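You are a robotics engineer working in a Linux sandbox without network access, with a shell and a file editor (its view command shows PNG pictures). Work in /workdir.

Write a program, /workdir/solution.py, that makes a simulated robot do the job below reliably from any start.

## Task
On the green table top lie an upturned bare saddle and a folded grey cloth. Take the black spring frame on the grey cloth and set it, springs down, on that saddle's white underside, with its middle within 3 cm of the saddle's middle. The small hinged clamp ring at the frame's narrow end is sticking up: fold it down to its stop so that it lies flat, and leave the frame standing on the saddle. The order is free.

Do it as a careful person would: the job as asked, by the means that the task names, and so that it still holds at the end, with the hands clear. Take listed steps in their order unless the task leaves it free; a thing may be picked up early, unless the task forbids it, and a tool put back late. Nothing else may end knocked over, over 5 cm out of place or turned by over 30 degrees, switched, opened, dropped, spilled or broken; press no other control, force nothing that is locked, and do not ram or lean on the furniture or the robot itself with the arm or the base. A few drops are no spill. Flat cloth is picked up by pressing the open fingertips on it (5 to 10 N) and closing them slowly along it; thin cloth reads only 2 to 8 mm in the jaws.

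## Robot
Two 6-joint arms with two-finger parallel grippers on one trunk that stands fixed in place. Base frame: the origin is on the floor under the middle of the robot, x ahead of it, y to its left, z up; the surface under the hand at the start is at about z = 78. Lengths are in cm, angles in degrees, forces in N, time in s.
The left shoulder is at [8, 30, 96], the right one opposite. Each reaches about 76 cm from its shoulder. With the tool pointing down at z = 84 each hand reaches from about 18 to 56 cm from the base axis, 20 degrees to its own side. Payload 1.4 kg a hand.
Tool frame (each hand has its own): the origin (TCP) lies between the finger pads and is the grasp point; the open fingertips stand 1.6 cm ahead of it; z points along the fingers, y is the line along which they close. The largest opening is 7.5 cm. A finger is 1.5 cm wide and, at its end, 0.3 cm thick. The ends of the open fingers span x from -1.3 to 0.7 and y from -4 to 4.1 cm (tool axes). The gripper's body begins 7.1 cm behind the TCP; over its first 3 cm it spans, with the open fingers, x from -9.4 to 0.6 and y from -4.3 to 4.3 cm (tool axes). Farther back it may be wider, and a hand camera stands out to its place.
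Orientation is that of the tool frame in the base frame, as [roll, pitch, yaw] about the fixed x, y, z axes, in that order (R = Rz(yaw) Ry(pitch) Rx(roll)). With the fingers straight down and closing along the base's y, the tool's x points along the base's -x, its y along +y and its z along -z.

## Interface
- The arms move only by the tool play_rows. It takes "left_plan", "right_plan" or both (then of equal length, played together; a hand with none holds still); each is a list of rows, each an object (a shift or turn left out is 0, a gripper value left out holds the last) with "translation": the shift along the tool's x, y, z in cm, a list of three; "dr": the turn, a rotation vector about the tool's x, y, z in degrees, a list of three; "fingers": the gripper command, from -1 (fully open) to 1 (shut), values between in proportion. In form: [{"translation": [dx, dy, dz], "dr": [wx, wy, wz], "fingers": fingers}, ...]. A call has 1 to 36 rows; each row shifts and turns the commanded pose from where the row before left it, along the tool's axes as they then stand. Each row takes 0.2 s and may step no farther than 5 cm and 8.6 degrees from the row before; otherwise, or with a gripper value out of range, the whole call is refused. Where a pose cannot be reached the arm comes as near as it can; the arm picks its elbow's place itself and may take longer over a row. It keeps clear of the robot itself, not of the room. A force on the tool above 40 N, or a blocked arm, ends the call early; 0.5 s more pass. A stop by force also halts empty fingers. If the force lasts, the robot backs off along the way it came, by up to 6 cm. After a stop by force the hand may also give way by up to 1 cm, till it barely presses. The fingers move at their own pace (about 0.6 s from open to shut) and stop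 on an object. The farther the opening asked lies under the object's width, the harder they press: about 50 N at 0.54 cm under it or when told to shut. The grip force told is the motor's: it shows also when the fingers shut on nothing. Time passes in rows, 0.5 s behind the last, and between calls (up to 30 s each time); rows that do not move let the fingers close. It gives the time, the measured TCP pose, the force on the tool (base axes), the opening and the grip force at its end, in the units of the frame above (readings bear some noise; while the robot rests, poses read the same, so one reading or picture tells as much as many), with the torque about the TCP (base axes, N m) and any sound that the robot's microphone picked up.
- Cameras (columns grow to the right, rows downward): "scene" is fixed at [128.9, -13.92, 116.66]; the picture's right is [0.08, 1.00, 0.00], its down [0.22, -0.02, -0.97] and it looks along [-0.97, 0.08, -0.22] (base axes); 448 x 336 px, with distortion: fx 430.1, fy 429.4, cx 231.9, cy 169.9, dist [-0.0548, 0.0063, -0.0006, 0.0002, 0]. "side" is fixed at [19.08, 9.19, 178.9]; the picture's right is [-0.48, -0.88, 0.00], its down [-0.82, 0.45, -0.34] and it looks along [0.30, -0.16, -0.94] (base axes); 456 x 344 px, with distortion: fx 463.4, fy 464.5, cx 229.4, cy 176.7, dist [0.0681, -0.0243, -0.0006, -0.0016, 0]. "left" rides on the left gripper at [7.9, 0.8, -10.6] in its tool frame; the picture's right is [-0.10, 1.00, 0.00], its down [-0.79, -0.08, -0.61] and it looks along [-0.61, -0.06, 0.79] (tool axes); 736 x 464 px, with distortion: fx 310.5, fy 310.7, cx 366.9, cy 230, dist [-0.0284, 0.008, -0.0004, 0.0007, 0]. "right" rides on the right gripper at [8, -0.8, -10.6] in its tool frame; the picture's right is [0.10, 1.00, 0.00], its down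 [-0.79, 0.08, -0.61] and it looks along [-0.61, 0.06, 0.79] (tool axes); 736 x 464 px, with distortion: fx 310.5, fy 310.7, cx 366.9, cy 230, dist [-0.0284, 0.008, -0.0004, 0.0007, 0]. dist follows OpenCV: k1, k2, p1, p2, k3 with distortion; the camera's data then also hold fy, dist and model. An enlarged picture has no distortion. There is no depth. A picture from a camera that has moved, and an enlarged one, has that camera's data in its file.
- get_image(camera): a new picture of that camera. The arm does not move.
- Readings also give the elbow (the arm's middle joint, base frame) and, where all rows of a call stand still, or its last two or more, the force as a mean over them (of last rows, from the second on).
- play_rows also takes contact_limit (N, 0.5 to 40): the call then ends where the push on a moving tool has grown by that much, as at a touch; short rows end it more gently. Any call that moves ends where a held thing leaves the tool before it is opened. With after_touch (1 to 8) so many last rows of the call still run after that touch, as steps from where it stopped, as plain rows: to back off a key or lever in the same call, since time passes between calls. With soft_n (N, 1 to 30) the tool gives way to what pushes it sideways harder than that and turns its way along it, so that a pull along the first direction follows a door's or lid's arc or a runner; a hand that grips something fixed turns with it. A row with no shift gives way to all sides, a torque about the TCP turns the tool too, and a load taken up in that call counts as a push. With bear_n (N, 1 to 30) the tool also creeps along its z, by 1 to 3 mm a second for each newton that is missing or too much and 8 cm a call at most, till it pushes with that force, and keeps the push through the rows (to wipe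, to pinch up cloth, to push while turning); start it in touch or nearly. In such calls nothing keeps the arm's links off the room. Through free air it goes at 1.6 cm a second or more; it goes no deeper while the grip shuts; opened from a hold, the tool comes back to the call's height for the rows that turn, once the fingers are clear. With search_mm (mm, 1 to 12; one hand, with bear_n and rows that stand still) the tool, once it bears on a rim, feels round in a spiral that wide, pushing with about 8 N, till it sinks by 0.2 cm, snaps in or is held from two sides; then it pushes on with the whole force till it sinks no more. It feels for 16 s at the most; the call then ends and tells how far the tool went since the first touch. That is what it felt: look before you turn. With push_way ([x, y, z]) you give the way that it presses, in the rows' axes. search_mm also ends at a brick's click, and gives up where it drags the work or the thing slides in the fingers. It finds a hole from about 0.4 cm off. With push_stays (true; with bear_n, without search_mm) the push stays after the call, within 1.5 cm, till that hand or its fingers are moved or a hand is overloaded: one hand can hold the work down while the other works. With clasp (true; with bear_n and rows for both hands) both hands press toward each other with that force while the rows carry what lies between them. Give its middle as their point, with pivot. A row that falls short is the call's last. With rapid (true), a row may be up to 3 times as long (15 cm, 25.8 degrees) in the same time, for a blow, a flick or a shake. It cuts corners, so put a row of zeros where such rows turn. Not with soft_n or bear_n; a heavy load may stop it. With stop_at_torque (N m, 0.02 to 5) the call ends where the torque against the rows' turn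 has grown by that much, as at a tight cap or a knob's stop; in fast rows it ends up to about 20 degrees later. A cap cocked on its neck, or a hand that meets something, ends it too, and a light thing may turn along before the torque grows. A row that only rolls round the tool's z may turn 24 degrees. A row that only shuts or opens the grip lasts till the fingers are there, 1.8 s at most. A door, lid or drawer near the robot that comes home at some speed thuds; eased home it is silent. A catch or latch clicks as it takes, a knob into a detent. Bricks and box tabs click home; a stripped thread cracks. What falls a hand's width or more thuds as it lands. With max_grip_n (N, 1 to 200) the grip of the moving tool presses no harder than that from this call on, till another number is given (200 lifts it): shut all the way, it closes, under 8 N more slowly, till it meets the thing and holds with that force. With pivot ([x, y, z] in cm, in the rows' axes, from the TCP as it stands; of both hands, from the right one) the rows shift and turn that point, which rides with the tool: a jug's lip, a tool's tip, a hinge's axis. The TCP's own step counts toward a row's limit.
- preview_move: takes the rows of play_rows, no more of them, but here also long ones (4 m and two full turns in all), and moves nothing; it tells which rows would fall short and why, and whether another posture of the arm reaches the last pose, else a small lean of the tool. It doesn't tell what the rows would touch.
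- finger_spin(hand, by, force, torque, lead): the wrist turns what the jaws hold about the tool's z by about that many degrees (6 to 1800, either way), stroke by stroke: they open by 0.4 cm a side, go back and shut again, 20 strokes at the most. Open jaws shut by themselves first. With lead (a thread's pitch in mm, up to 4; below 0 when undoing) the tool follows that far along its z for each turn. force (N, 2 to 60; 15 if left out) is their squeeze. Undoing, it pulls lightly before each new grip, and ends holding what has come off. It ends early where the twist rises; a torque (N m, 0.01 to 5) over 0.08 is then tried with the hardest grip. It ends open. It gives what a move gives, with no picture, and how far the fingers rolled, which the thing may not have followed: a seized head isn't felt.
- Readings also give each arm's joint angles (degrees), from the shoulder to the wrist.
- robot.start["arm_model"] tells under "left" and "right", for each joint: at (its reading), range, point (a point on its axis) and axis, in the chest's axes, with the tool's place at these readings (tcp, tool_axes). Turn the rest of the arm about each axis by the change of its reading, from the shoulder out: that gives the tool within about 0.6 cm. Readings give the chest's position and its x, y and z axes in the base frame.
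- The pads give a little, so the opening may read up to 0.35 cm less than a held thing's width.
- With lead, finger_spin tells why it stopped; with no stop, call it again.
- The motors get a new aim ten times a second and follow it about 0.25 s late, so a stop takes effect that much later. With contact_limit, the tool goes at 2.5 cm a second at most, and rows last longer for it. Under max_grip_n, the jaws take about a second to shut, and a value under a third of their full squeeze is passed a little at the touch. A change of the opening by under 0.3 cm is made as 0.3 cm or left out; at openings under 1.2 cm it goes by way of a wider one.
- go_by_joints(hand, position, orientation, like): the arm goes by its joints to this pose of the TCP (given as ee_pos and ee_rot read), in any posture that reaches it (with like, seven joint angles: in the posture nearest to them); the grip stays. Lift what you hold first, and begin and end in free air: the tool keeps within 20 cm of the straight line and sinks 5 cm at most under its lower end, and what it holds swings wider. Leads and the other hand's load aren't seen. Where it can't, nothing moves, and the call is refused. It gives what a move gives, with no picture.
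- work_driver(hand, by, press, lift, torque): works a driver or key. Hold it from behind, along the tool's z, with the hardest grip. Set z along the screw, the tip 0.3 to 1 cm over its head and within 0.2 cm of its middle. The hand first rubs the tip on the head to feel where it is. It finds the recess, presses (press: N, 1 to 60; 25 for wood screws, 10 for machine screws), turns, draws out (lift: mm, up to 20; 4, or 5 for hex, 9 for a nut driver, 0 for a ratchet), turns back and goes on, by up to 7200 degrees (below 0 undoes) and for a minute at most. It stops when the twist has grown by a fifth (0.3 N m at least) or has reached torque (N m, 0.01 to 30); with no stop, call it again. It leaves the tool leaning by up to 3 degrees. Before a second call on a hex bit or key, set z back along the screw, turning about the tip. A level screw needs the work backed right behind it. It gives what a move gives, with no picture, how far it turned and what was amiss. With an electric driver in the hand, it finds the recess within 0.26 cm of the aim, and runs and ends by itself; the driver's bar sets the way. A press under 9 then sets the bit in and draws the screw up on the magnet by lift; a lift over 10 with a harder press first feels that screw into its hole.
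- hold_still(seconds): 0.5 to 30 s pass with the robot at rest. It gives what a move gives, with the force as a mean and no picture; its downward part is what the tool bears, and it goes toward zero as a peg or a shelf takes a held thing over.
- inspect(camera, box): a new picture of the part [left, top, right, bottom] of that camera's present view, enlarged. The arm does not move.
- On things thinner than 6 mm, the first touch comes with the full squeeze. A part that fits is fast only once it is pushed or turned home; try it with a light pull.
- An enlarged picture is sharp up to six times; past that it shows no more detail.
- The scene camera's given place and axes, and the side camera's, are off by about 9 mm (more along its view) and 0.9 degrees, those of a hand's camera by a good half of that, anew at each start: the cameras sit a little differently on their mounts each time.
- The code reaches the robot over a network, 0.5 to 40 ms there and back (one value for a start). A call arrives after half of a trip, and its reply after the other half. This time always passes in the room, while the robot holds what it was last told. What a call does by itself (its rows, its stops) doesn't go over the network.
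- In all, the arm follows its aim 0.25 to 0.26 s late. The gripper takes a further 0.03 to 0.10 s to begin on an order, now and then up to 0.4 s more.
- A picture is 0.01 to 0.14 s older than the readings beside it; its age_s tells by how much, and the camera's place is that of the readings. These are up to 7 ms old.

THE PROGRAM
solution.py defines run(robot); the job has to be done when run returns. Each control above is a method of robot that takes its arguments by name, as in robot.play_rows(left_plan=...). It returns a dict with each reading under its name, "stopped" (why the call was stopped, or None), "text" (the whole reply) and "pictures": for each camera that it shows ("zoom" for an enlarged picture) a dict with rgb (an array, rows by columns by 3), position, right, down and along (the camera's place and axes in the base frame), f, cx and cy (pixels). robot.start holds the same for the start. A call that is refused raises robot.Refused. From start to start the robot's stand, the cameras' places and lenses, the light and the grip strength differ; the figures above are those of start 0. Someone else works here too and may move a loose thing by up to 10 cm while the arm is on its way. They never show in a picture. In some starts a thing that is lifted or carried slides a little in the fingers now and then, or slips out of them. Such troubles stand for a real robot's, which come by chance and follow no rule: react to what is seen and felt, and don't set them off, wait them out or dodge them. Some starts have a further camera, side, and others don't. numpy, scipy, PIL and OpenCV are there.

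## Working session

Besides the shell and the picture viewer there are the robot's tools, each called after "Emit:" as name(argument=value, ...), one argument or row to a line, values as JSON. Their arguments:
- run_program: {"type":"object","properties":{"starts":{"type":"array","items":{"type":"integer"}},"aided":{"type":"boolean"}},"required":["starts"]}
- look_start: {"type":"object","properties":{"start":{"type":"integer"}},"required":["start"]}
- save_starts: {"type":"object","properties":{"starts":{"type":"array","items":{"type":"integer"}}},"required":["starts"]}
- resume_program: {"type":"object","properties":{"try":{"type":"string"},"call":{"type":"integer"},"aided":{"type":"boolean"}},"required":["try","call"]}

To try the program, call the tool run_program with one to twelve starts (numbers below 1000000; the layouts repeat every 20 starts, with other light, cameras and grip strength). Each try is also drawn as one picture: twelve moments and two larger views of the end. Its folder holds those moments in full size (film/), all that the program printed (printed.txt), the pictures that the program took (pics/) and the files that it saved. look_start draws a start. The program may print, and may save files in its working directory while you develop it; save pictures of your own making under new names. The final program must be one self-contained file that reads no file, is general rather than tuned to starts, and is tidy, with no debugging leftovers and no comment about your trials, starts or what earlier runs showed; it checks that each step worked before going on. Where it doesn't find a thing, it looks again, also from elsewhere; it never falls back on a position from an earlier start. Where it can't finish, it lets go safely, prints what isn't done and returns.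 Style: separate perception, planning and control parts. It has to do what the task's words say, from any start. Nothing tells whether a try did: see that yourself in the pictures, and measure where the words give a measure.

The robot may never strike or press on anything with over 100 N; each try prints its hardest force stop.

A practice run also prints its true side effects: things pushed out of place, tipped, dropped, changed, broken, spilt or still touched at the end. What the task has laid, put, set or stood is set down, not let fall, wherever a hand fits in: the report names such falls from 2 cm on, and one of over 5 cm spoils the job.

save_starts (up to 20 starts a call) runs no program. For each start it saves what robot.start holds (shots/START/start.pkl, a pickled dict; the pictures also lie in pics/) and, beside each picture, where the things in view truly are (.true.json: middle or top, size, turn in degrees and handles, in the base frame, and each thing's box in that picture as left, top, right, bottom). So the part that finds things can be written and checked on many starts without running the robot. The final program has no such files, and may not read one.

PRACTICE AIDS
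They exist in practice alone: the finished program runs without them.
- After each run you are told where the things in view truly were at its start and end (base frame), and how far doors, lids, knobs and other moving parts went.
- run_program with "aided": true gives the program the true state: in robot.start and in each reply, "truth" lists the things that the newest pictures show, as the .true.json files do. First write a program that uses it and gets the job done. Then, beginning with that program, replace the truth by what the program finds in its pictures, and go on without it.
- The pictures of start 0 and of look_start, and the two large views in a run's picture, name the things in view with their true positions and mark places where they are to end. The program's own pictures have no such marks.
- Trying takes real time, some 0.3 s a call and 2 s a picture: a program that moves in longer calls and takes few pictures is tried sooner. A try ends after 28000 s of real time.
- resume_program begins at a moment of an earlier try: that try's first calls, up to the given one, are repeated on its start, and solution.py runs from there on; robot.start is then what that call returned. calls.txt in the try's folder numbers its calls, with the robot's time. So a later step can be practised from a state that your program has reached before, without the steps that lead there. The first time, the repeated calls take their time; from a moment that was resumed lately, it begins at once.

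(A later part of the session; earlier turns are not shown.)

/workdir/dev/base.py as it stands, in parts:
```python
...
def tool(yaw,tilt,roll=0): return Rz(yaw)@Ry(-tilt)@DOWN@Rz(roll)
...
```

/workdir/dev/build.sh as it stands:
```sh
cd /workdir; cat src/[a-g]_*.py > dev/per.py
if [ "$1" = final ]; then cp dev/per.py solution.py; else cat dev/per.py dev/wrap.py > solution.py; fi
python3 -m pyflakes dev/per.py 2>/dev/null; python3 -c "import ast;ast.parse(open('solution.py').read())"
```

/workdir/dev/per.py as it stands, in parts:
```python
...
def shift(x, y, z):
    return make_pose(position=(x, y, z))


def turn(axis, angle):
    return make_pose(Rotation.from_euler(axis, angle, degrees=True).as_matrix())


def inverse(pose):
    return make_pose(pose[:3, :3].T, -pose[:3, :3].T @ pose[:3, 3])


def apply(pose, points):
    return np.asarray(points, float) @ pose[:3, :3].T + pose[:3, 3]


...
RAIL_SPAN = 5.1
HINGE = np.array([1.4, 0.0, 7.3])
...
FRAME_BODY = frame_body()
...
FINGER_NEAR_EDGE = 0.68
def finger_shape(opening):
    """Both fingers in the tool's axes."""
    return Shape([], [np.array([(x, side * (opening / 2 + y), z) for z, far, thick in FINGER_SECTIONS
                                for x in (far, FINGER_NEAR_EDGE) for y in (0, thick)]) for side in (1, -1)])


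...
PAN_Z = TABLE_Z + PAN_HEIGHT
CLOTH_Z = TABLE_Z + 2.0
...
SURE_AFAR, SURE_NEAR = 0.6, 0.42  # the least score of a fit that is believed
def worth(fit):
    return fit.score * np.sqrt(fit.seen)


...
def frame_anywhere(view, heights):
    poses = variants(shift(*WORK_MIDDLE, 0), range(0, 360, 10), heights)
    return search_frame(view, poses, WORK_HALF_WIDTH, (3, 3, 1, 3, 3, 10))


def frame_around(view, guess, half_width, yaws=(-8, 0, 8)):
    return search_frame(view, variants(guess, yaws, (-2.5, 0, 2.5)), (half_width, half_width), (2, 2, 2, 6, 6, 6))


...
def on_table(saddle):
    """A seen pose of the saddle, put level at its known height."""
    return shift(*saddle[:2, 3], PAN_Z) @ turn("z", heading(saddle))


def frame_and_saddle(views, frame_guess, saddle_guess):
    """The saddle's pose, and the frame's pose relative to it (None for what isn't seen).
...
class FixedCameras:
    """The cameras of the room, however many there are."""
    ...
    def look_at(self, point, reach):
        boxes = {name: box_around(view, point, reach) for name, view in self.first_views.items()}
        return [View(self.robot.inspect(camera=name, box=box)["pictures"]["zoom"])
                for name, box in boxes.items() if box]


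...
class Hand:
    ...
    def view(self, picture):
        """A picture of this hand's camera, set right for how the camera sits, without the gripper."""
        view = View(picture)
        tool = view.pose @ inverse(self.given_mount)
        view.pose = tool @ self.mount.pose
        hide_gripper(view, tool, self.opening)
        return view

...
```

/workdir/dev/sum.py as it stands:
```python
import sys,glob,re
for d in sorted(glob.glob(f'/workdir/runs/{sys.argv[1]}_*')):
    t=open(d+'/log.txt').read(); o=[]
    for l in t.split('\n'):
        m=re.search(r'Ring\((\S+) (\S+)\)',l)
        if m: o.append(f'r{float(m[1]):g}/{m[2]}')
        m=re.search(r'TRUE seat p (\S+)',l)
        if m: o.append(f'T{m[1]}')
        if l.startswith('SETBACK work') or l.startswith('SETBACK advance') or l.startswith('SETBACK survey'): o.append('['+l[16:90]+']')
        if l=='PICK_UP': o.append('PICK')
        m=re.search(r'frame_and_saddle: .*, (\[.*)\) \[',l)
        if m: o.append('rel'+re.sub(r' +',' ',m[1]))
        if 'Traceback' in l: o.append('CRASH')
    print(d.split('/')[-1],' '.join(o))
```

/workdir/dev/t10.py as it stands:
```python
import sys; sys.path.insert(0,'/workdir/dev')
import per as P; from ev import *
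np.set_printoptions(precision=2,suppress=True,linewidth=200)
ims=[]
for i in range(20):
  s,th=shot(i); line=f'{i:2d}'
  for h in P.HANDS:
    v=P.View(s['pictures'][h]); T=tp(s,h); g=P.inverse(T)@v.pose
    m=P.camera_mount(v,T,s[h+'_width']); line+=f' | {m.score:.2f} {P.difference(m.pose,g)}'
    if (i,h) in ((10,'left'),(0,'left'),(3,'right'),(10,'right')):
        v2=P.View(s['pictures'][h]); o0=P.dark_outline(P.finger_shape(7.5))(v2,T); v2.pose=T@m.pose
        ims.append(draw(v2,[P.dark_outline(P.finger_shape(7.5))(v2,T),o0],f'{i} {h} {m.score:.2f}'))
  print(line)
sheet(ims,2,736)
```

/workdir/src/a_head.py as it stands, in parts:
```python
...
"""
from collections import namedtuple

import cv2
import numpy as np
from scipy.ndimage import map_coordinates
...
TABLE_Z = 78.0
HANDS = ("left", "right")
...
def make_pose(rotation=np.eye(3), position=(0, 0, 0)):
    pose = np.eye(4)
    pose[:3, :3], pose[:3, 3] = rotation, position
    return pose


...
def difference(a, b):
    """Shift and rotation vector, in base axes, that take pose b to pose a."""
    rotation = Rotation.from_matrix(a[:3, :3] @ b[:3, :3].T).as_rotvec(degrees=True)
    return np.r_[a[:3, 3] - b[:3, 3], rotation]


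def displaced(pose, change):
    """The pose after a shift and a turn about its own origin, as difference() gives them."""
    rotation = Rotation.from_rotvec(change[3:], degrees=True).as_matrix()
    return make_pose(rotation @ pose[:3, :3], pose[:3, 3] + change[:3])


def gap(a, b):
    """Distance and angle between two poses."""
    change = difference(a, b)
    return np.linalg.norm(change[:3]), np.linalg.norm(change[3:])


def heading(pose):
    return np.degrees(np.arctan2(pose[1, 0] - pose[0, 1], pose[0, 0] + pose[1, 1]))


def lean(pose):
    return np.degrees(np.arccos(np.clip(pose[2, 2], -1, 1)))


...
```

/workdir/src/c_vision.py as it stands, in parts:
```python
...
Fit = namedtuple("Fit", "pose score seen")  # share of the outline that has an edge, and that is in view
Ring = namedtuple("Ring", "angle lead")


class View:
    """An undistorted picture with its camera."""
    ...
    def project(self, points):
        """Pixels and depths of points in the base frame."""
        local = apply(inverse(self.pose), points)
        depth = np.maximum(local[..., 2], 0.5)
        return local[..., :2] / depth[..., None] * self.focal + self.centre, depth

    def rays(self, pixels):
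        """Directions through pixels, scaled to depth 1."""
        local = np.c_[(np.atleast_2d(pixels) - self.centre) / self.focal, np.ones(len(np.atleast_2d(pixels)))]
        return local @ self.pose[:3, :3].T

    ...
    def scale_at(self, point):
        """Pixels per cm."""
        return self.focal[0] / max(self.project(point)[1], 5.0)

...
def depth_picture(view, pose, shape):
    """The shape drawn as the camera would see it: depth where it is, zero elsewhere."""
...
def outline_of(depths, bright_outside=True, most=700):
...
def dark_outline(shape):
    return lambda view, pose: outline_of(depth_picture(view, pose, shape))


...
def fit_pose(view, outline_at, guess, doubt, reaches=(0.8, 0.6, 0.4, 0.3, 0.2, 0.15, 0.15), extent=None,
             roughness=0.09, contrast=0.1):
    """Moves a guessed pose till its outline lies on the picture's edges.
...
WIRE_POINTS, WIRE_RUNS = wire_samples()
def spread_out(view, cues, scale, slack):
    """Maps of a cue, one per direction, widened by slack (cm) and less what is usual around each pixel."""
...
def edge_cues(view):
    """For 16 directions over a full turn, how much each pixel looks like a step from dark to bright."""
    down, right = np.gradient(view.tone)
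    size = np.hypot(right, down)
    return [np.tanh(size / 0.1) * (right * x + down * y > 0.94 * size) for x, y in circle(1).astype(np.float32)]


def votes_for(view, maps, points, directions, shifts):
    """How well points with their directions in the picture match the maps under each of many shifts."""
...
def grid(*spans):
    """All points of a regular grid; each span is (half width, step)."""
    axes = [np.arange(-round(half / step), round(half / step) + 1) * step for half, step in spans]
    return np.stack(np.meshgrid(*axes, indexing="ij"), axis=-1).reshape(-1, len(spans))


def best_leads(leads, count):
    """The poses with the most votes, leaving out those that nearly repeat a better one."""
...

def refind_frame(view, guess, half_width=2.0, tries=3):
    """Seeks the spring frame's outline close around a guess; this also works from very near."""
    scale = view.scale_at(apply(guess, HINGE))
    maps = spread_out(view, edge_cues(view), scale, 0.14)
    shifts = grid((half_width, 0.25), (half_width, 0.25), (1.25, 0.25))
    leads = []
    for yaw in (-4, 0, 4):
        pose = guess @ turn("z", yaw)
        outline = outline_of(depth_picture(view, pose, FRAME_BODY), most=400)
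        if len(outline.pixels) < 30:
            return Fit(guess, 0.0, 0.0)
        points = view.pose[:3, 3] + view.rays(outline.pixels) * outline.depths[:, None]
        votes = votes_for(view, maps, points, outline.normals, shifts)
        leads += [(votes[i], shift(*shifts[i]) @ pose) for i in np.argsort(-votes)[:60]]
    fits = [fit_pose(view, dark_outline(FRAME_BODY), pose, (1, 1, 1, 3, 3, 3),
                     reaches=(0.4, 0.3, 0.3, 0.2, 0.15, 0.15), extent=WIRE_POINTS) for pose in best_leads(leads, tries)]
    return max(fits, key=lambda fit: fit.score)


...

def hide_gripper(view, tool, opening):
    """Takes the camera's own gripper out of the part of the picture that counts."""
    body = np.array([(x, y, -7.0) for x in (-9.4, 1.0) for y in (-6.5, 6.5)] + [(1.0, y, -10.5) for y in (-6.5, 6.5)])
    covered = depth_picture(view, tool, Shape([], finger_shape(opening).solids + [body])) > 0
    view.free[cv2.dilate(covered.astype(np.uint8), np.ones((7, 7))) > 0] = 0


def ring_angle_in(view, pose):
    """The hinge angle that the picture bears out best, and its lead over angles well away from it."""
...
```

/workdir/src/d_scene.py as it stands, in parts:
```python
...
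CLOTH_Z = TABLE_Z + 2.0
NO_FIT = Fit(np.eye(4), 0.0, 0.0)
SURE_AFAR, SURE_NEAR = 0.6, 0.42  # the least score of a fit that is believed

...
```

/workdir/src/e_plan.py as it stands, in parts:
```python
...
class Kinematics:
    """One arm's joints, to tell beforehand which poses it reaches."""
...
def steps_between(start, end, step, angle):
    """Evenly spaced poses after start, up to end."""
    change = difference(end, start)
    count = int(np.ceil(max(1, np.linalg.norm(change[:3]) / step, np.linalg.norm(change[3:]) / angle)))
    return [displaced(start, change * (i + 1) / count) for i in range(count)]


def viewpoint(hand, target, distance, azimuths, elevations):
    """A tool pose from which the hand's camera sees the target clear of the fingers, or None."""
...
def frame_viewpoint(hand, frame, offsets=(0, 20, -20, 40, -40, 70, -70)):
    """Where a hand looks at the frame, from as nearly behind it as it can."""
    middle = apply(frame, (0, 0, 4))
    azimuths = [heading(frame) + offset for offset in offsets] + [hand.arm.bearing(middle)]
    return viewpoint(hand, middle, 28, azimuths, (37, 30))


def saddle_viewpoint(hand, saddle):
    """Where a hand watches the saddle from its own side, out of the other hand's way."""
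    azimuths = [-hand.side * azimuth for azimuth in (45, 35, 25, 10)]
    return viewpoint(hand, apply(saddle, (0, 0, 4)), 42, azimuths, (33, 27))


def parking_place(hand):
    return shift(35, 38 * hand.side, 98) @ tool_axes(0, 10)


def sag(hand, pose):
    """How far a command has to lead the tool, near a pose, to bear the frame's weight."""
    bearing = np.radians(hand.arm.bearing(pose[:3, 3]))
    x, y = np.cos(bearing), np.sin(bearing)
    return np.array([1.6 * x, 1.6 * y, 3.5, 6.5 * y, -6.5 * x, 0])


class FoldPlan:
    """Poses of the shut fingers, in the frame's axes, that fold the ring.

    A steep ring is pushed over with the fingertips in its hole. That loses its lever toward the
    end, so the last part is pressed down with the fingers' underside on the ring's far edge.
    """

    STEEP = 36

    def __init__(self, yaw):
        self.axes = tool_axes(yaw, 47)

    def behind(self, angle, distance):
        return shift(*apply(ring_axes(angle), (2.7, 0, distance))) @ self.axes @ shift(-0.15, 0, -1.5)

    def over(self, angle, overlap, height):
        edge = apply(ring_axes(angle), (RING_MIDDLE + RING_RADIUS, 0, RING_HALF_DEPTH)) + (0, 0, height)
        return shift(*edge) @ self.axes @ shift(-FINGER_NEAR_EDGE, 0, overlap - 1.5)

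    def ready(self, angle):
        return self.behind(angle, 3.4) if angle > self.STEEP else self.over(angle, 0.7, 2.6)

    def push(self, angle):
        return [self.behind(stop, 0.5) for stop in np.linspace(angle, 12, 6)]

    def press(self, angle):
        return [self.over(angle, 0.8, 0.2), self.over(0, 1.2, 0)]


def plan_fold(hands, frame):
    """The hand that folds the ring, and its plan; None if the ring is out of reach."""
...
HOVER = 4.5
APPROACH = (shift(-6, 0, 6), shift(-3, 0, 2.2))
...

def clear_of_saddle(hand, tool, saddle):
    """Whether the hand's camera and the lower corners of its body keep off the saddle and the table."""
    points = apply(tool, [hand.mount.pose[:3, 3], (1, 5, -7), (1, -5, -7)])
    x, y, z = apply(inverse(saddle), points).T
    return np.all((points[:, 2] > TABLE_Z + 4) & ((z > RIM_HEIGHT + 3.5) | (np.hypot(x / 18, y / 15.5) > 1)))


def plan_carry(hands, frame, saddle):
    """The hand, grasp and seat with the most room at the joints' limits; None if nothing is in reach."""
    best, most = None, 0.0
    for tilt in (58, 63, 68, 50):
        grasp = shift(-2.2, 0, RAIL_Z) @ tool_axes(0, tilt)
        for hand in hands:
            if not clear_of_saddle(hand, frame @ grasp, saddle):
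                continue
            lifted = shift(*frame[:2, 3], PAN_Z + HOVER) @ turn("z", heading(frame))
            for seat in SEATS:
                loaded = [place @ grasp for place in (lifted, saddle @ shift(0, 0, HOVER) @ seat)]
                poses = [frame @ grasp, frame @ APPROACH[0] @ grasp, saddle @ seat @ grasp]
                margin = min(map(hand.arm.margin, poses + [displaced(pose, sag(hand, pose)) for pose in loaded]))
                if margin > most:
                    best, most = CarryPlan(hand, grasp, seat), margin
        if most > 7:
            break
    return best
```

View /workdir/v.png

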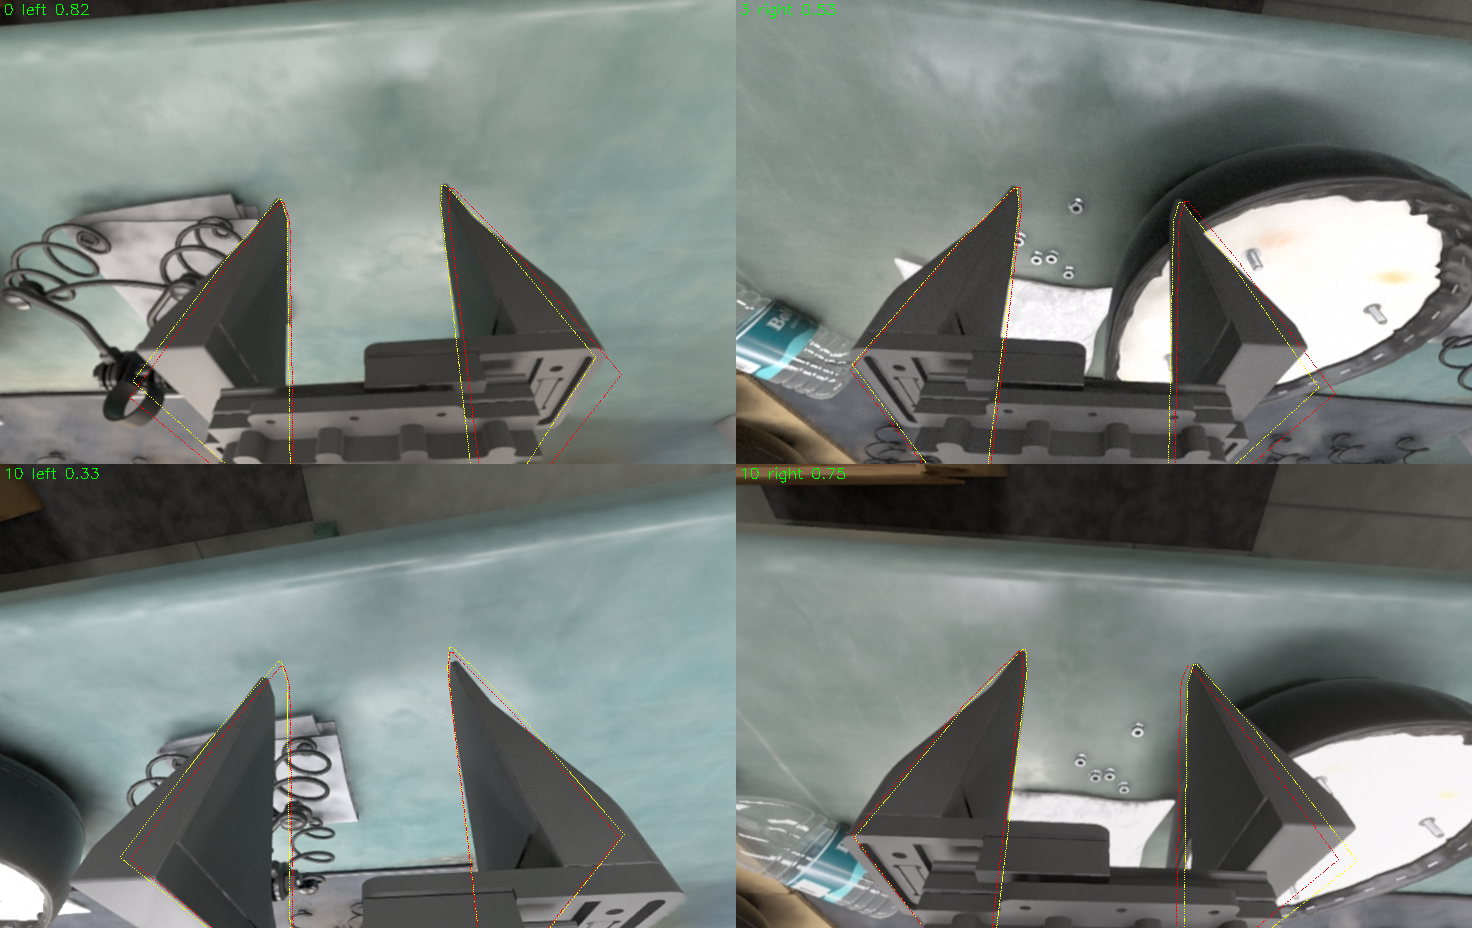

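```bash
cd /workdir; python3 - <<'E'
s=open('src/c_vision.py').read()
old=s[s.index("def refind_frame("):s.index("def hide_gripper(")]
new='''def refind(view, shape, guesses, half_widths, doubt, scale):
    """Seeks a dark shape's outline close around some guesses; this also works from very near."""
    maps = spread_out(view, edge_cues(view), scale, 0.14)
    shifts = grid(*((half_width, 0.25) for half_width in half_widths))
    leads = []
    for pose in guesses:
        outline = outline_of(depth_picture(view, pose, shape), most=400)
        if len(outline.pixels) >= 30:
            points = view.pose[:3, 3] + view.rays(outline.pixels) * outline.depths[:, None]
            votes = votes_for(view, maps, points, outline.normals, shifts)
            leads += [(votes[i], shift(*shifts[i]) @ pose) for i in np.argsort(-votes)[:60]]
    fits = [fit_pose(view, dark_outline(shape), pose, doubt, reaches=(0.4, 0.3, 0.3, 0.2, 0.15, 0.15))
            for pose in best_leads(leads, 3)]
    return max(fits, key=lambda fit: fit.score, default=NO_FIT)


def refind_frame(view, guess):
    return refind(view, FRAME_BODY, [guess @ turn("z", yaw) for yaw in (-4, 0, 4)], (2, 2, 1.25),
                  (1, 1, 1, 3, 3, 3), view.scale_at(apply(guess, HINGE)))


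def camera_mount(view, tool, opening):
    """The hand camera's true place in the tool's axes, found from the fingertips that it sees."""
    last_row = view.project(apply(tool, (FINGER_NEAR_EDGE, 0, -3.0)))[0][1]
    view.free[int(last_row):] = 0
    fit = refind(view, finger_shape(opening), [tool], (2, 2, 2), (0.5, 0.5, 0.5, 0.15, 0.15, 0.15),
                 view.scale_at(tool[:3, 3]))
    return Fit(inverse(fit.pose) @ view.pose, fit.score, fit.seen)


'''
s=s.replace(old,new)
s=s.replace('''Ring = namedtuple("Ring", "angle lead")
''','''Ring = namedtuple("Ring", "angle lead")
NO_FIT = Fit(np.eye(4), 0.0, 0.0)
''')
open('src/c_vision.py','w').write(s)
s=open('src/d_scene.py').read()
s=s.replace("NO_FIT = Fit(np.eye(4), 0.0, 0.0)\n","")
open('src/d_scene.py','w').write(s)
E
sh dev/build.sh; python3 dev/t10.py; grep -n -A75 "^PICK_UP" runs/010_start2/log.txt | sed -n '1,200p' | awk 'NR>24' | grep -v "_anywhere" | cut -c1-170 | head -120
```

```text
 0 | 0.84 [ 0.08  0.26 -0.48 -0.01 -0.    0.01] | 0.67 [ 0.07  0.21  0.15 -0.   -0.    0.  ]
 1 | 0.87 [ 0.25 -0.73 -0.16  0.   -0.   -0.  ] | 0.80 [-0.11  0.43  0.05  0.   -0.    0.  ]
 2 | 0.83 [ 0.15  0.27 -0.76  0.01  0.   -0.02] | 0.59 [ 0.31  0.37  0.35  0.    0.   -0.  ]
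 3 | 0.87 [ 0.28 -0.2  -0.04  0.   -0.   -0.01] | 0.57 [ 0.33  0.24 -0.51  0.    0.   -0.  ]
 4 | 0.89 [ 1.24  0.51 -0.78 -0.   -0.    0.  ] | 0.74 [ 0.07 -0.38 -0.31  0.   -0.    0.  ]
 5 | 0.87 [ 0.28 -0.01  0.48  0.01 -0.   -0.02] | 0.55 [ 0.67  0.54 -0.55  0.    0.   -0.  ]
 6 | 0.80 [-0.45 -0.42 -0.   -0.    0.    0.  ] | 0.59 [ 0.5   0.29 -0.15  0.    0.   -0.  ]
 7 | 0.83 [-0.54 -0.16  0.28  0.01 -0.   -0.01] | 0.79 [ 0.73 -0.54 -0.87  0.    0.   -0.  ]
 8 | 0.89 [ 0.11 -0.27 -0.11  0.    0.   -0.  ] | 0.49 [-0.   -0.04 -0.19 -0.    0.    0.  ]
 9 | 0.85 [ 0.75  0.28 -0.39 -0.    0.    0.  ] | 0.61 [ 0.72  0.32 -0.65  0.01  0.   -0.01]
10 | 0.91 [-0.42  0.27  1.47 -0.01 -0.    0.02] | 0.75 [-0.24 -0.23  0.15 -0.01  0.    0.01]
11 | 0.87 [ 0.02 -0.24  0.01 -0.01 -0.    0.01] | 0.53 [-0.22 -0.07  0.31  0.    0.   -0.01]
12 | 0.79 [-0.61  0.77  0.27 -0.01 -0.    0.01] | 0.61 [ 0.1  0.4  0.1  0.   0.  -0. ]
13 | 0.83 [-0.34 -0.21  0.04 -0.    0.    0.01] | 0.84 [ 0.61  0.32  0.09 -0.01 -0.    0.01]
14 | 0.89 [ 0.81 -0.12 -0.68 -0.01  0.    0.01] | 0.54 [-0.28  0.48 -0.13 -0.   -0.    0.  ]
15 | 0.85 [ 0.05  0.28 -0.13  0.   -0.   -0.  ] | 0.89 [ 0.27  0.44  0.93 -0.   -0.    0.  ]
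16 | 0.92 [ 0.75  0.04 -0.42 -0.    0.    0.01] | 0.52 [ 0.17 -0.51 -0.31  0.    0.   -0.  ]
17 | 0.85 [-0.62 -0.65  0.44 -0.01  0.    0.02] | 0.55 [ 0.06 -0.25  0.07  0.    0.    0.  ]
18 | 0.88 [-0.25  0.07  0.64 -0.   -0.    0.  ] | 0.51 [-0.15 -0.01  0.16  0.    0.   -0.  ]
19 | 0.93 [-0.27  0.1   0.7  -0.   -0.    0.  ] | 0.54 [ 0.53  0.24 -0.59 -0.   -0.    0.  ]
113-        trail [-0.01  0.03 -0.28  0.1   0.3  -0.18]
114-SURVEY
115-LOCATE
116-   #46 get_image scene TRUE spring ([56.1, 12.6, 84.3], -89.0, 0)
117-   #47 get_image side
120-LOCATE
121-   #48 get_image scene
122-   #49 get_image side
125-ADVANCE
126-  plan_fold: (left, ) [0.0s]
127-EXAMINE
128-PARK
129-   #50 t=67.6 l 8 rows -> [45.77, 12.77, 95.42] w=7.5   
130-        trail [ 0.15 -0.19 -0.22  0.08 -0.05  0.32]
131-   #51 get_image left
132-  frame_around: Fit(0.71 seen 1.00 [56.84 11.62 81.32] hd -2.2 lean 3.3) [0.8s]
133-  ring_angle_in: Ring(0.0 2.0) [0.4s]
134-  plan_carry: left tilt 63 seat -27 [0.2s]
135-EXAMINE
136-PARK
137-   #52 t=69.8 l 1 rows -> [47.3, 11.85, 98.0] w=7.5   
138-        trail [ 0.09 -0.26 -0.31  0.35  0.64 -0.49]
139-   #53 get_image left
140-  frame_around: Fit(0.72 seen 0.95 [56.87 11.84 81.15] hd -2.3 lean 3.2) [0.9s]
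141-  ring_angle_in: Ring(-1.5 1.5) [0.4s]
142-CARRY
143:PICK_UP
144-APPROACH
145-   #54 t=72.9 l 6 rows -> [48.36, 11.79, 93.75] w=7.5   
146-        trail [-0.28 -0.    0.01  0.48 -0.3  -0.19]
147-   #55 t=73.7 l 1 rows -> [48.09, 11.9, 93.43] w=7.5   
148-        trail [-0.24 -0.12  0.34  0.34 -0.69 -0.14]
149-   #56 t=74.4 l 1 rows -> [47.98, 11.75, 93.57] w=7.5   
150-        trail [-0.14 -0.06  0.46 -0.21 -0.78 -0.21]
151-   #57 get_image left
152-  refind_frame: Fit(0.57 seen 0.83 [56.34 12.24 81.81] hd -0.5 lean 4.2) [0.6s]
153-   #58 t=75.8 l 1 rows -> [47.67, 11.65, 94.64] w=7.5   
154-        trail [-0.29  0.04 -0.02  0.   -0.08  0.3 ]
155-   #59 t=76.5 l 1 rows -> [47.34, 11.8, 94.26] w=7.5   
156-        trail [-0.17 -0.04  0.1  -0.01 -0.33  0.11]
157-   #60 t=77.7 l 3 rows -> [50.09, 11.88, 90.8] w=7.5   
158-        trail [ 0.36 -0.03 -0.01 -0.03 -0.18 -0.09]
159-   #61 t=79.2 l 5 rows -> [53.73, 11.92, 88.87] w=7.5   
160-        trail [ 0.37 -0.   -0.21  0.08 -0.03 -0.22]
161-   #62 t=80.6 l 1 rows -> [53.85, 12.05, 88.86] w=5.1   
162-   #63 t=82.8 l 8 rows -> [54.52, 12.38, 96.59] w=5.1   
163-        trail [ 1.24 -0.56  4.39 -3.46 -6.9   0.71]
164-LINE_UP
165-   #64 t=85.7 l 12 rows -> [57.32, -15.7, 97.79] w=5.1   
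166-        trail [ 0.77 -1.16  4.08 -3.94 -5.12 -0.62]
167-   #65 t=86.4 l 1 rows -> [57.07, -16.03, 97.74] w=5.1   
168-        trail [ 0.65 -1.3   3.88 -4.69 -4.7  -0.77]
169-   #66 t=87.2 l 1 rows -> [56.81, -16.34, 97.67] w=5.1   
170-        trail [ 0.74 -1.21  3.74 -4.89 -4.58 -0.34]
171-COMPARE
172-   #67 t=89.3 r 8 rows -> [43.51, -33.99, 109.62] w=7.5   
173-        trail [-0.11 -0.19  0.33  0.4  -0.63  0.17]
174-   #68 get_image right TRUE spring ([58.2, -16.7, 92.6], -134.0, 6)
175-  camera_mount: Fit(0.65 seen 0.23 [  8.31  -0.42 -10.38] hd 84.5 lean 37.8) [0.1s]
176-   #69 inspect scene
177-   #70 inspect side
178-  saddle_around: Fit(0.84 seen 1.00 [ 55.97 -17.54  86.39] hd -16.7 lean 0.7) [0.5s]
179-  frame_around: Fit(0.61 seen 1.00 [ 58.   -16.31  88.66] hd -42.5 lean 5.3) [0.9s]
180-  saddle_around: Fit(0.82 seen 1.00 [ 58.21 -17.76  85.94] hd -18.1 lean 1.3) [0.4s]
181-  frame_around: Fit(0.55 seen 1.00 [ 58.83 -17.06  87.86] hd -43.5 lean 5.6) [0.6s]
182-  saddle_around: Fit(0.53 seen 1.00 [ 54.87 -17.78  83.66] hd -16.6 lean 2.0) [0.4s]
183-  frame_around: Fit(0.38 seen 1.00 [ 56.76 -16.53  86.86] hd -43.8 lean 5.9) [0.6s]
184-  frame_and_saddle: ([ 55.97 -17.54  85.8 ] hd -16.7 lean 0.0, [1.41 1.37 2.51] hd -25.6 lean 5.8) [3.3s]
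185-   #71 t=93.7 l 2 rows -> [53.74, -17.44, 97.48] w=5.1   
186-        trail [ 0.78 -1.02  5.78 -5.89 -6.82 -0.19]
187-   #72 t=94.7 l 2 rows -> [53.88, -17.51, 98.63] w=5.1   
188-        trail [ 0.68 -0.8   6.27 -6.16 -6.88 -0.17]
189-   #73 t=95.9 l 1 rows -> [52.96, -16.55, 96.45] w=5.1 stopped in row 1 (left hand): the arm was blocked; the commanded pose is now the measured one  
190-SETBACK line_up stopped in row 1 (left hand): the arm was blocked; the commanded pose is now the measured one
191-SETBACK carry stopped in row 1 (left hand): the arm was blocked; the commanded pose is now the measured one
192-SETBACK advance stopped in row 1 (left hand): the arm was blocked; the commanded pose is now the measured one
193-WITHDRAW
194-SET_DOWN
195-   #74 t=96.6 l 1 rows -> [52.96, -16.55, 96.43] w=5.1   
196-        trail [ 0.    0.    0.02 -0.08 -0.06 -0.  ]
197-   #75 t=97.5 l 2 rows -> [52.97, -16.59, 95.81] w=5.1   
198-        trail [-0.01  0.04 -0.28  0.05  0.1   0.01]
199-   #76 t=98.3 l 1 rows -> [53.15, -16.74, 95.69] w=5.1   
200-        trail [-0.18  0.15 -0.78  0.49  0.52 -0.06]
201-   #77 t=99.2 l 1 rows -> [53.71, -17.36, 96.83] w=7.5   
202-   #78 t=99.9 r 1 rows -> [43.52, -33.98, 109.66] w=7.5   
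203-PARK
204-   #79 t=103.9 l 17 rows -> [36.13, 36.63, 95.6] w=7.5   
205-        trail [-1.13  1.37  2.4   4.27  4.72  0.24]
206-   #80 t=106.0 r 8 rows -> [35.14, -37.8, 98.12] w=7.5   
207-        trail [-0.14 -0.2  -0.12  0.2  -0.1  -0.37]
208-SURVEY
209-LOCATE
210-   #81 get_image scene TRUE spring ([54.5, -17.0, 90.1], -136.0, 0)
211-   #82 get_image side
214-LOCATE
215-   #83 get_image scene
216-   #84 get_image side
--
240:PICK_UP
241-APPROACH
242-   #90 t=126.0 l 4 rows -> [49.59, -12.75, 101.88] w=7.5   
243-        trail [-0.88  0.43 -1.84  3.41  3.74 -0.51]
244-   #91 t=127.0 l 2 rows -> [48.83, -12.49, 100.94] w=7.5   
245-        trail [-0.82  0.52 -2.38  4.08  4.42 -0.59]
246-   #92 t=127.7 l 1 rows -> [48.78, -12.44, 100.84] w=7.5   
247-        trail [-0.86  0.61 -3.    4.69  5.01 -0.69]
248-   #93 t=128.4 l 1 rows -> [48.67, -12.49, 99.97] w=7.5   
249-        trail [-0.8   0.76 -2.77  4.62  4.72 -0.09]
250-   #94 get_image left
251-  refind_frame: Fit(0.61 seen 0.84 [ 55.28 -18.27  87.67] hd -47.8 lean 5.4) [0.5s]
252-   #95 t=129.8 l 1 rows -> [48.77, -12.4, 100.0] w=7.5   
253-        trail [-0.99  0.87 -2.69  4.23  4.46  0.21]
254-   #96 t=130.5 l 1 rows -> [48.58, -12.18, 99.05] w=7.5   
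255-        trail [-0.97  0.77 -1.65  3.38  3.68  0.18]
256-   #97 t=131.2 l 1 rows -> [48.5, -12.16, 99.75] w=7.5   
257-        trail [-0.91  0.7  -1.5   3.39  3.84 -0.09]
258-   #98 t=132.3 l 3 rows -> [50.83, -14.42, 97.91] w=7.5   
259-        trail [-0.81  0.66 -2.9   4.01  4.63 -0.29]
260-   #99 t=133.9 l 5 rows -> [53.61, -17.11, 95.26] w=7.5   
```

```bash
cd /workdir; cat > src/f_control.py <<'E'
# ----------------------------------------------------------------------------------------------
# Control: one hand
# ----------------------------------------------------------------------------------------------

OPEN, SHUT = -1.0, 1.0
TRAVEL_Z = 96.0
MOST_TRAIL = 5.5  # an arm that trails its command by much more is taken for blocked


class Setback(Exception):
    """A step didn't work out; the job goes on from a fresh look."""


class Hand:
    """One arm with its gripper and camera.

    The joints are soft, so the commanded pose (aim) is kept apart from the measured one. What the
    camera sees is off by the same error as the arm's readings, so the two are used together.
    """

    def __init__(self, robot, name):
        self.robot, self.name = robot, name
        self.side = 1 if name == "left" else -1
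        self.arm = Kinematics(robot.start, name)
        self.readings = robot.start
        self.aim, self.aim_is_known = self.pose, True
        self.given_mount = inverse(self.pose) @ View(robot.start["pictures"][name]).pose
        self.mount = Fit(self.given_mount, 0.4, 1.0)
        self.calibrate(robot.start["pictures"][name])

    @property
    def pose(self):
        rotation = Rotation.from_euler("xyz", self.readings[f"{self.name}_ee_rot"], degrees=True)
        return make_pose(rotation.as_matrix(), self.readings[f"{self.name}_ee_pos"])

    @property
    def trail(self):
        return difference(self.aim, self.pose)

    @property
    def opening(self):
        return self.readings[f"{self.name}_width"]

    @property
    def holds_frame(self):
        return RAIL_SPAN - 0.5 < self.opening < RAIL_SPAN + 0.9

    def play(self, rows):
        self.readings = self.robot.play_rows(**{f"{self.name}_plan": rows})

    def grip(self, fingers):
        self.play([{"fingers": fingers}])

    def command(self, poses, step=3.5, angle=7.0):
        """Steps the commanded pose through poses."""
        aims = [self.aim]
        for pose in poses:
            aims += steps_between(aims[-1], pose, step, angle)
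        for first in range(1, len(aims), 36):
            part = aims[first - 1:first + 36]
            rows = [inverse(before) @ after for before, after in zip(part, part[1:])]
            self.play([{"translation": row[:3, 3].tolist(),
                        "dr": Rotation.from_matrix(row[:3, :3]).as_rotvec(degrees=True).tolist()} for row in rows])
            self.aim = part[-1]
            if self.readings["stopped"] or "out of reach" in self.readings["text"]:
                self.aim = displaced(self.pose, self.holds_frame * sag(self, self.pose))
                self.aim_is_known = False
                raise Setback(self.readings["stopped"] or f"the {self.name} hand fell short of a pose")

    def follow(self, poses, step=3.5, angle=7.0):
        """Moves the tool through poses, allowing for how far it now trails its command."""
        self.command([displaced(pose, self.trail) for pose in poses], step, angle)

    def settle(self, pose, within=0.3):
        """Corrects what is left of the way to a pose."""
        for _ in range(3):
            change = difference(pose, self.pose)
            change[2] = min(change[2], max(0, MOST_TRAIL - self.trail[2]))
            if np.linalg.norm(change[:3]) < within and np.linalg.norm(change[3:]) < 6 * within:
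                break
            self.command([displaced(self.aim, 0.8 * change)], 1.5, 3)

    def travel(self, pose):
        """Takes the empty hand to a pose high over the work, rising first if it is low."""
        if np.all(np.less(gap(pose, self.aim), (1.5, 4))):
            return
        rise = TRAVEL_Z - self.pose[2, 3]
        if rise > 2:
            self.command([shift(0, 0, rise) @ self.pose])
        if not self.aim_is_known:
            self.renew_aim()
        self.command([pose])

    def renew_aim(self):
        """Commands the present pose outright, since a stop leaves the commanded one uncertain."""
        self.aim, self.aim_is_known = self.pose, True
        self.readings = self.robot.go_by_joints(
            hand=self.name, position=self.readings[f"{self.name}_ee_pos"],
            orientation=self.readings[f"{self.name}_ee_rot"], like=self.readings[f"{self.name}_joint angles"])

    def set_down(self, pose):
        """Lowers the held frame till what lies under it has all its weight."""
        self.follow([shift(0, 0, 1.5) @ pose], 1)
        self.follow([pose], 0.7)
        for _ in range(6):
            height = self.pose[2, 3]
            self.command([shift(0, 0, -1) @ self.pose], 0.9, 2)
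            if height - self.pose[2, 3] < 0.25:
                break

    def back_off(self):
        """Lets go and draws the hand out of the frame, up and back; shut fingers open only when clear."""
        if self.opening > 1:
            self.grip(OPEN)
        ahead = self.pose[:2, 2] / max(np.linalg.norm(self.pose[:2, 2]), 0.3)
        self.command([shift(*(-back * ahead), up) @ self.pose for back, up in ((0.7, 3), (5, 7))], 1.5)
        if self.opening < 7:
            self.grip(OPEN)

    def calibrate(self, picture):
        """Finds how the camera sits on the hand, unless an earlier picture showed that better."""
        view = View(picture)
        mount = camera_mount(view, view.pose @ inverse(self.given_mount), self.opening)
        if mount.score > self.mount.score:
            self.mount = mount

    def look(self):
        """A picture of this hand's camera, set right for how the camera sits, without the gripper."""
        picture = self.robot.get_image(camera=self.name)["pictures"][self.name]
        if self.mount.score < 0.7 and self.opening > 7:
            self.calibrate(picture)
        view = View(picture)
        tool = view.pose @ inverse(self.given_mount)
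        view.pose = tool @ self.mount.pose
        hide_gripper(view, tool, self.opening)
        return view


E
cat > src/g_job.py <<'E'
# ----------------------------------------------------------------------------------------------
# Control: the job
# ----------------------------------------------------------------------------------------------

ROUNDS = 12
FLAT = 2.0  # the largest reading of the ring's angle that counts as flat
OFF_MIDDLE = 2.0  # how far from the saddle's middle the frame may be measured


class Job:
    """Works in rounds: each looks how things stand and does what is still missing."""

    def __init__(self, robot):
        self.robot = robot
        self.hands = [Hand(robot, name) for name in HANDS]
        self.cameras = FixedCameras(robot)
        self.frame = self.saddle = None
        self.busy_hand = None  # the hand that is at the frame
        self.disturbed = False  # whether the frame may have left the cloth
        self.ring_flat = self.frame_set_down = self.frame_seated = False

    def other(self, hand):
        return self.hands[1 - self.hands.index(hand)]

    def park(self, *hands):
        for hand in hands:
            hand.travel(parking_place(hand))

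    # Looking

    def all_views(self):
        """Pictures of the table: first from the fixed cameras, then from one hand after the other."""
        yield self.cameras.look()
        for hand in self.hands:
            self.park(self.other(hand))
            for y in (15, -10):
                post = viewpoint(hand, np.array([54, hand.side * y, 82]), 42, [-hand.side * 30, 0], (38, 32))
                if post is not None:
                    hand.travel(post)
                    yield [hand.look()]
        self.park(*self.hands)

    def locate(self, finder, name):
        for views in self.all_views():
            best = max(map(finder, views), key=worth, default=NO_FIT)
            if worth(best) >= SURE_AFAR:
                return best.pose
        raise Setback(f"the {name} wasn't found")

    def survey(self):
        heights = (TABLE_Z, CLOTH_Z, PAN_Z) if self.disturbed else (CLOTH_Z - 0.5,)
        self.saddle = on_table(self.locate(saddle_anywhere, "saddle"))
        self.frame = self.locate(lambda view: frame_anywhere(view, heights), "spring frame")

    def examine(self, hand):
        """Finds the frame with a hand's own camera, and tells the ring's angle."""
        self.park(self.other(hand))
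        for offsets in ((0, 20, -20, 40, -40), (25, -25, 45, -45)):
            post = frame_viewpoint(hand, self.frame, offsets)
            if post is None:
                continue
            hand.travel(post)
            view = hand.look()
            fit = frame_around(view, self.frame, 6)
            if worth(fit) < SURE_NEAR:
                fit = frame_around(view, self.frame, 14, range(-40, 41, 8))
            if worth(fit) >= SURE_NEAR:
                self.frame = fit.pose
                return ring_angle_in(view, fit.pose)
        raise Setback("the spring frame isn't where it was seen")

    def compare(self, frame, watcher=None):
        """Finds the saddle anew and gives the frame's pose relative to it, or None."""
        views = self.cameras.look_at((self.saddle[:3, 3] + frame[:3, 3]) / 2, 26 + gap(self.saddle, frame)[0] / 2)
        post = None if watcher is None else saddle_viewpoint(watcher, self.saddle)
        if post is not None:
            watcher.travel(post)
            views.append(watcher.look())
        saddle, relative = frame_and_saddle(views, frame, self.saddle)
        if saddle is not None:
            self.saddle = saddle
        elif post is not None:
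            raise Setback("the saddle isn't where it was seen")
        return relative

    def check_seat(self):
        watcher = min(self.hands, key=lambda hand: hand.side * -self.saddle[1, 3])
        self.park(self.other(watcher))
        relative = self.compare(self.frame, watcher)
        if relative is None:
            raise Setback("the spring frame wasn't seen on the saddle")
        return np.hypot(*relative[:2, 3]) < OFF_MIDDLE and lean(relative) < 7 and abs(relative[2, 3]) < 2

    # Acting

    def approach(self, hand, pose):
        """Goes to a pose in the frame's axes and looks from there, till the frame is where it is expected."""
        self.busy_hand = hand
        for _ in range(3):
            hand.command([self.frame @ pose], 2.5, 6)
            hand.settle(self.frame @ pose, 0.6)
            view = hand.look()
            fit = refind_frame(view, self.frame)
            if fit.score < SURE_NEAR:
                raise Setback("the spring frame isn't where it was seen")
            moved, self.frame = gap(fit.pose, self.frame)[0], fit.pose
            if moved < 1.5:
                break
        return view

    def leave_frame(self):
        hand, self.busy_hand = self.busy_hand, None
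        if hand is not None:
            hand.back_off()

    def fold_ring(self, hand, plan, angle):
        """Pushes and presses the ring till a look from close by shows it flat."""
        hand.grip(SHUT)
        for tries in range(6):
            was_steep = angle > plan.STEEP
            angle = ring_angle_in(self.approach(hand, plan.ready(angle)), self.frame).angle
            if angle <= FLAT:
                self.leave_frame()
                return
            if angle > plan.STEEP:
                hand.command([self.frame @ plan.ready(angle)], 2, 5)
                hand.settle(self.frame @ plan.ready(angle))
                hand.follow([self.frame @ pose for pose in plan.push(angle, tries)], 0.6)
                hand.command([self.frame @ plan.behind(35, 4.5)], 1)
                angle = 30
            elif not was_steep:
                hand.settle(self.frame @ plan.ready(angle))
                hand.command([self.frame @ pose for pose in plan.press(angle)], 0.5)
                hand.command([displaced(hand.aim, -(0.7 + 0.1 * tries) * sag(hand, hand.pose))], 0.6)
                hand.command([shift(0, 0, 3.5) @ hand.pose], 1)
                angle = 0
        raise Setback("the ring hasn't gone down to its stop")

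    def grasp_frame(self, hand, grasp):
        """Takes the frame by its two rails."""
        self.approach(hand, APPROACH[0] @ grasp)
        hand.follow([self.frame @ APPROACH[1] @ grasp], 2)
        hand.follow([self.frame @ grasp], 1)
        hand.settle(self.frame @ grasp)
        hand.grip(SHUT)
        if not hand.holds_frame:
            raise Setback("the fingers missed the rails")

    def bring_over(self, hand, held, place):
        """Takes the held frame, level and clear of the saddle's rim, to above a place."""
        hover = hovering(place) @ inverse(held)
        try:
            hand.follow([hover], 2.5, 5)
            hand.settle(hover, 0.4)
        except Setback:
            if not hand.holds_frame:
                raise

    def find_hold(self, hand, held, watcher=None):
        """The frame's pose in the tool's axes as the other cameras now see it, since it may slide."""
        relative = self.compare(hand.pose @ held, watcher)
        return held if relative is None else inverse(hand.pose) @ self.saddle @ relative

    def line_up(self, hand, held, seat):
        """Brings the frame over its seat; gives the tool's pose on the seat."""
        held = self.find_hold(hand, held)
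        if lowest_point(hand.pose @ held) < PAN_Z + 3:
            self.bring_over(hand, held, hand.pose @ held)
        for tries in range(5):
            self.bring_over(hand, held, self.saddle @ seat)
            held = self.find_hold(hand, held, self.other(hand))
            miss = difference(self.saddle @ seat, hand.pose @ held)
            if np.linalg.norm(miss[:2]) < 1 + 0.2 * tries and np.linalg.norm(miss[3:]) < 5 + tries:
                return self.saddle @ seat @ inverse(held)
        raise Setback("the spring frame couldn't be brought over the saddle")

    def carry(self, plan):
        hand = plan.hand
        self.grasp_frame(hand, plan.grasp)
        origin, held = hand.pose, inverse(hand.pose) @ standing(self.frame)
        self.disturbed, self.ring_flat, self.frame_set_down = True, False, False
        try:
            lifted = hovering(origin @ held) @ inverse(held)
            hand.command([displaced(pose, sag(hand, pose)) for pose in (origin, lifted)], 1.8, 3.5)
            hand.set_down(self.line_up(hand, held, plan.seat))
        except Setback:
            if hand.holds_frame:
                self.bring_over(hand, held, origin @ held)
                hand.set_down(origin)
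            raise
        if not hand.holds_frame:
            raise Setback("the spring frame has left the fingers")
        self.frame, self.frame_set_down = self.saddle @ plan.seat, True
        self.leave_frame()

    def advance(self):
        """One round."""
        self.ring_flat = self.frame_seated = False
        if self.frame is None:
            self.survey()
        folding = plan_fold(self.hands, self.frame)
        if folding is None:
            raise Setback("the ring is out of reach")
        ring = self.examine(folding[0])
        if ring.angle > FLAT or ring.lead < 0.8:
            self.fold_ring(*folding, ring.angle if ring.lead >= 0.8 and ring.angle < 25 else 80)
        self.ring_flat = True
        self.frame_seated = self.frame_set_down and self.check_seat()
        if not self.frame_seated:
            plan = plan_carry(self.hands, self.frame, self.saddle)
            if plan is None:
                raise Setback("no hand reaches both the spring frame and the saddle")
            self.examine(plan.hand)
            self.carry(plan)

    def withdraw(self):
        """Gets both hands clear of the work, as far as they will go."""
        for move in [self.leave_frame] + [partial(self.park, hand) for hand in self.hands]:
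            with suppress(Setback, self.robot.Refused):
                move()

    def work(self):
        for _ in range(ROUNDS):
            try:
                self.advance()
            except (Setback, self.robot.Refused) as setback:
                print(f"Looking again: {setback}")
                self.frame = None
                self.withdraw()
            if self.ring_flat and self.frame_seated:
                break
        self.withdraw()


def run(robot):
    job = Job(robot)
    job.work()
    if not job.ring_flat:
        print("Not done: the clamp ring wasn't seen to lie flat.")
    if not job.frame_seated:
        print("Not done: the spring frame wasn't seen to stand in the middle of the saddle.")
E
python3 - <<'E'
s=open('/workdir/src/a_head.py').read()
s=s.replace("from collections import namedtuple\n","from collections import namedtuple\nfrom contextlib import suppress\nfrom functools import partial\n")
open('/workdir/src/a_head.py','w').write(s)
s=open('/workdir/src/e_plan.py').read()
s=s.replace("STEEP = 36","STEEP = 42")
s=s.replace('''    def push(self, angle):
        return [self.behind(stop, 0.5) for stop in np.linspace(angle, 12, 6)]

    def press(self, angle):
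        return [self.over(angle, 0.8, 0.2), self.over(0, 1.2, 0)]
''','''    def push(self, angle, tries):
        """An arc about the hinge; it runs on farther with each try that has failed."""
        return [shift(0.5 * tries * part, 0, 0) @ self.behind(angle + (12 - angle) * part, 0.5)
                for part in np.linspace(0, 1, 6)]

    def press(self, angle):
        return [self.over(angle, 0.8, 0.2), self.over(0, 1.2, -1)]
''')
s=s.replace('''def clear_of_saddle(''','''def hovering(place):
    """The frame's pose above a place, level and clear of the saddle's rim."""
    return shift(*place[:2, 3], PAN_Z + HOVER) @ turn("z", heading(place))


def lowest_point(frame):
    return apply(frame, WIRE_POINTS)[:, 2].min()


def standing(frame):
    """A hand's view of the standing frame, set right by what it must stand on."""
    if lean(frame) > 8:
        return frame
    return shift(*frame[:2, 3], PAN_Z if frame[2, 3] > CLOTH_Z + 3 else CLOTH_Z) @ turn("z", heading(frame))


def clear_of_saddle(''')
s=s.replace('''            lifted = shift(*frame[:2, 3], PAN_Z + HOVER) @ turn("z", heading(frame))
''','')
s=s.replace("loaded = [place @ grasp for place in (lifted, saddle @ shift(0, 0, HOVER) @ seat)]","loaded = [hovering(place) @ grasp for place in (frame, saddle @ seat)]")
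open('/workdir/src/e_plan.py','w').write(s)
s=open('/workdir/dev/sum.py').read()
s=s.replace("l=='PICK_UP'","l=='GRASP_FRAME'").replace("l[16:90]","re.sub(r'stopped in row|the commanded.*|.left hand.','',l[16:])")
s=s.replace("o.append('rel'+re.sub(r' +',' ',m[1]))","o.append('rel('+','.join(f'{float(x):.1f}' for x in re.findall(r'-?[0-9]+\\.[0-9]*',m[1]))+')')")
s=s.replace("        if 'Traceback'","        if 'frame_and_saddle' in l and 'None' in l: o.append('relNone')\n        if 'Traceback'")
open('/workdir/dev/sum.py','w').write(s)
E
sh dev/build.sh
```

```text
(no output)
```

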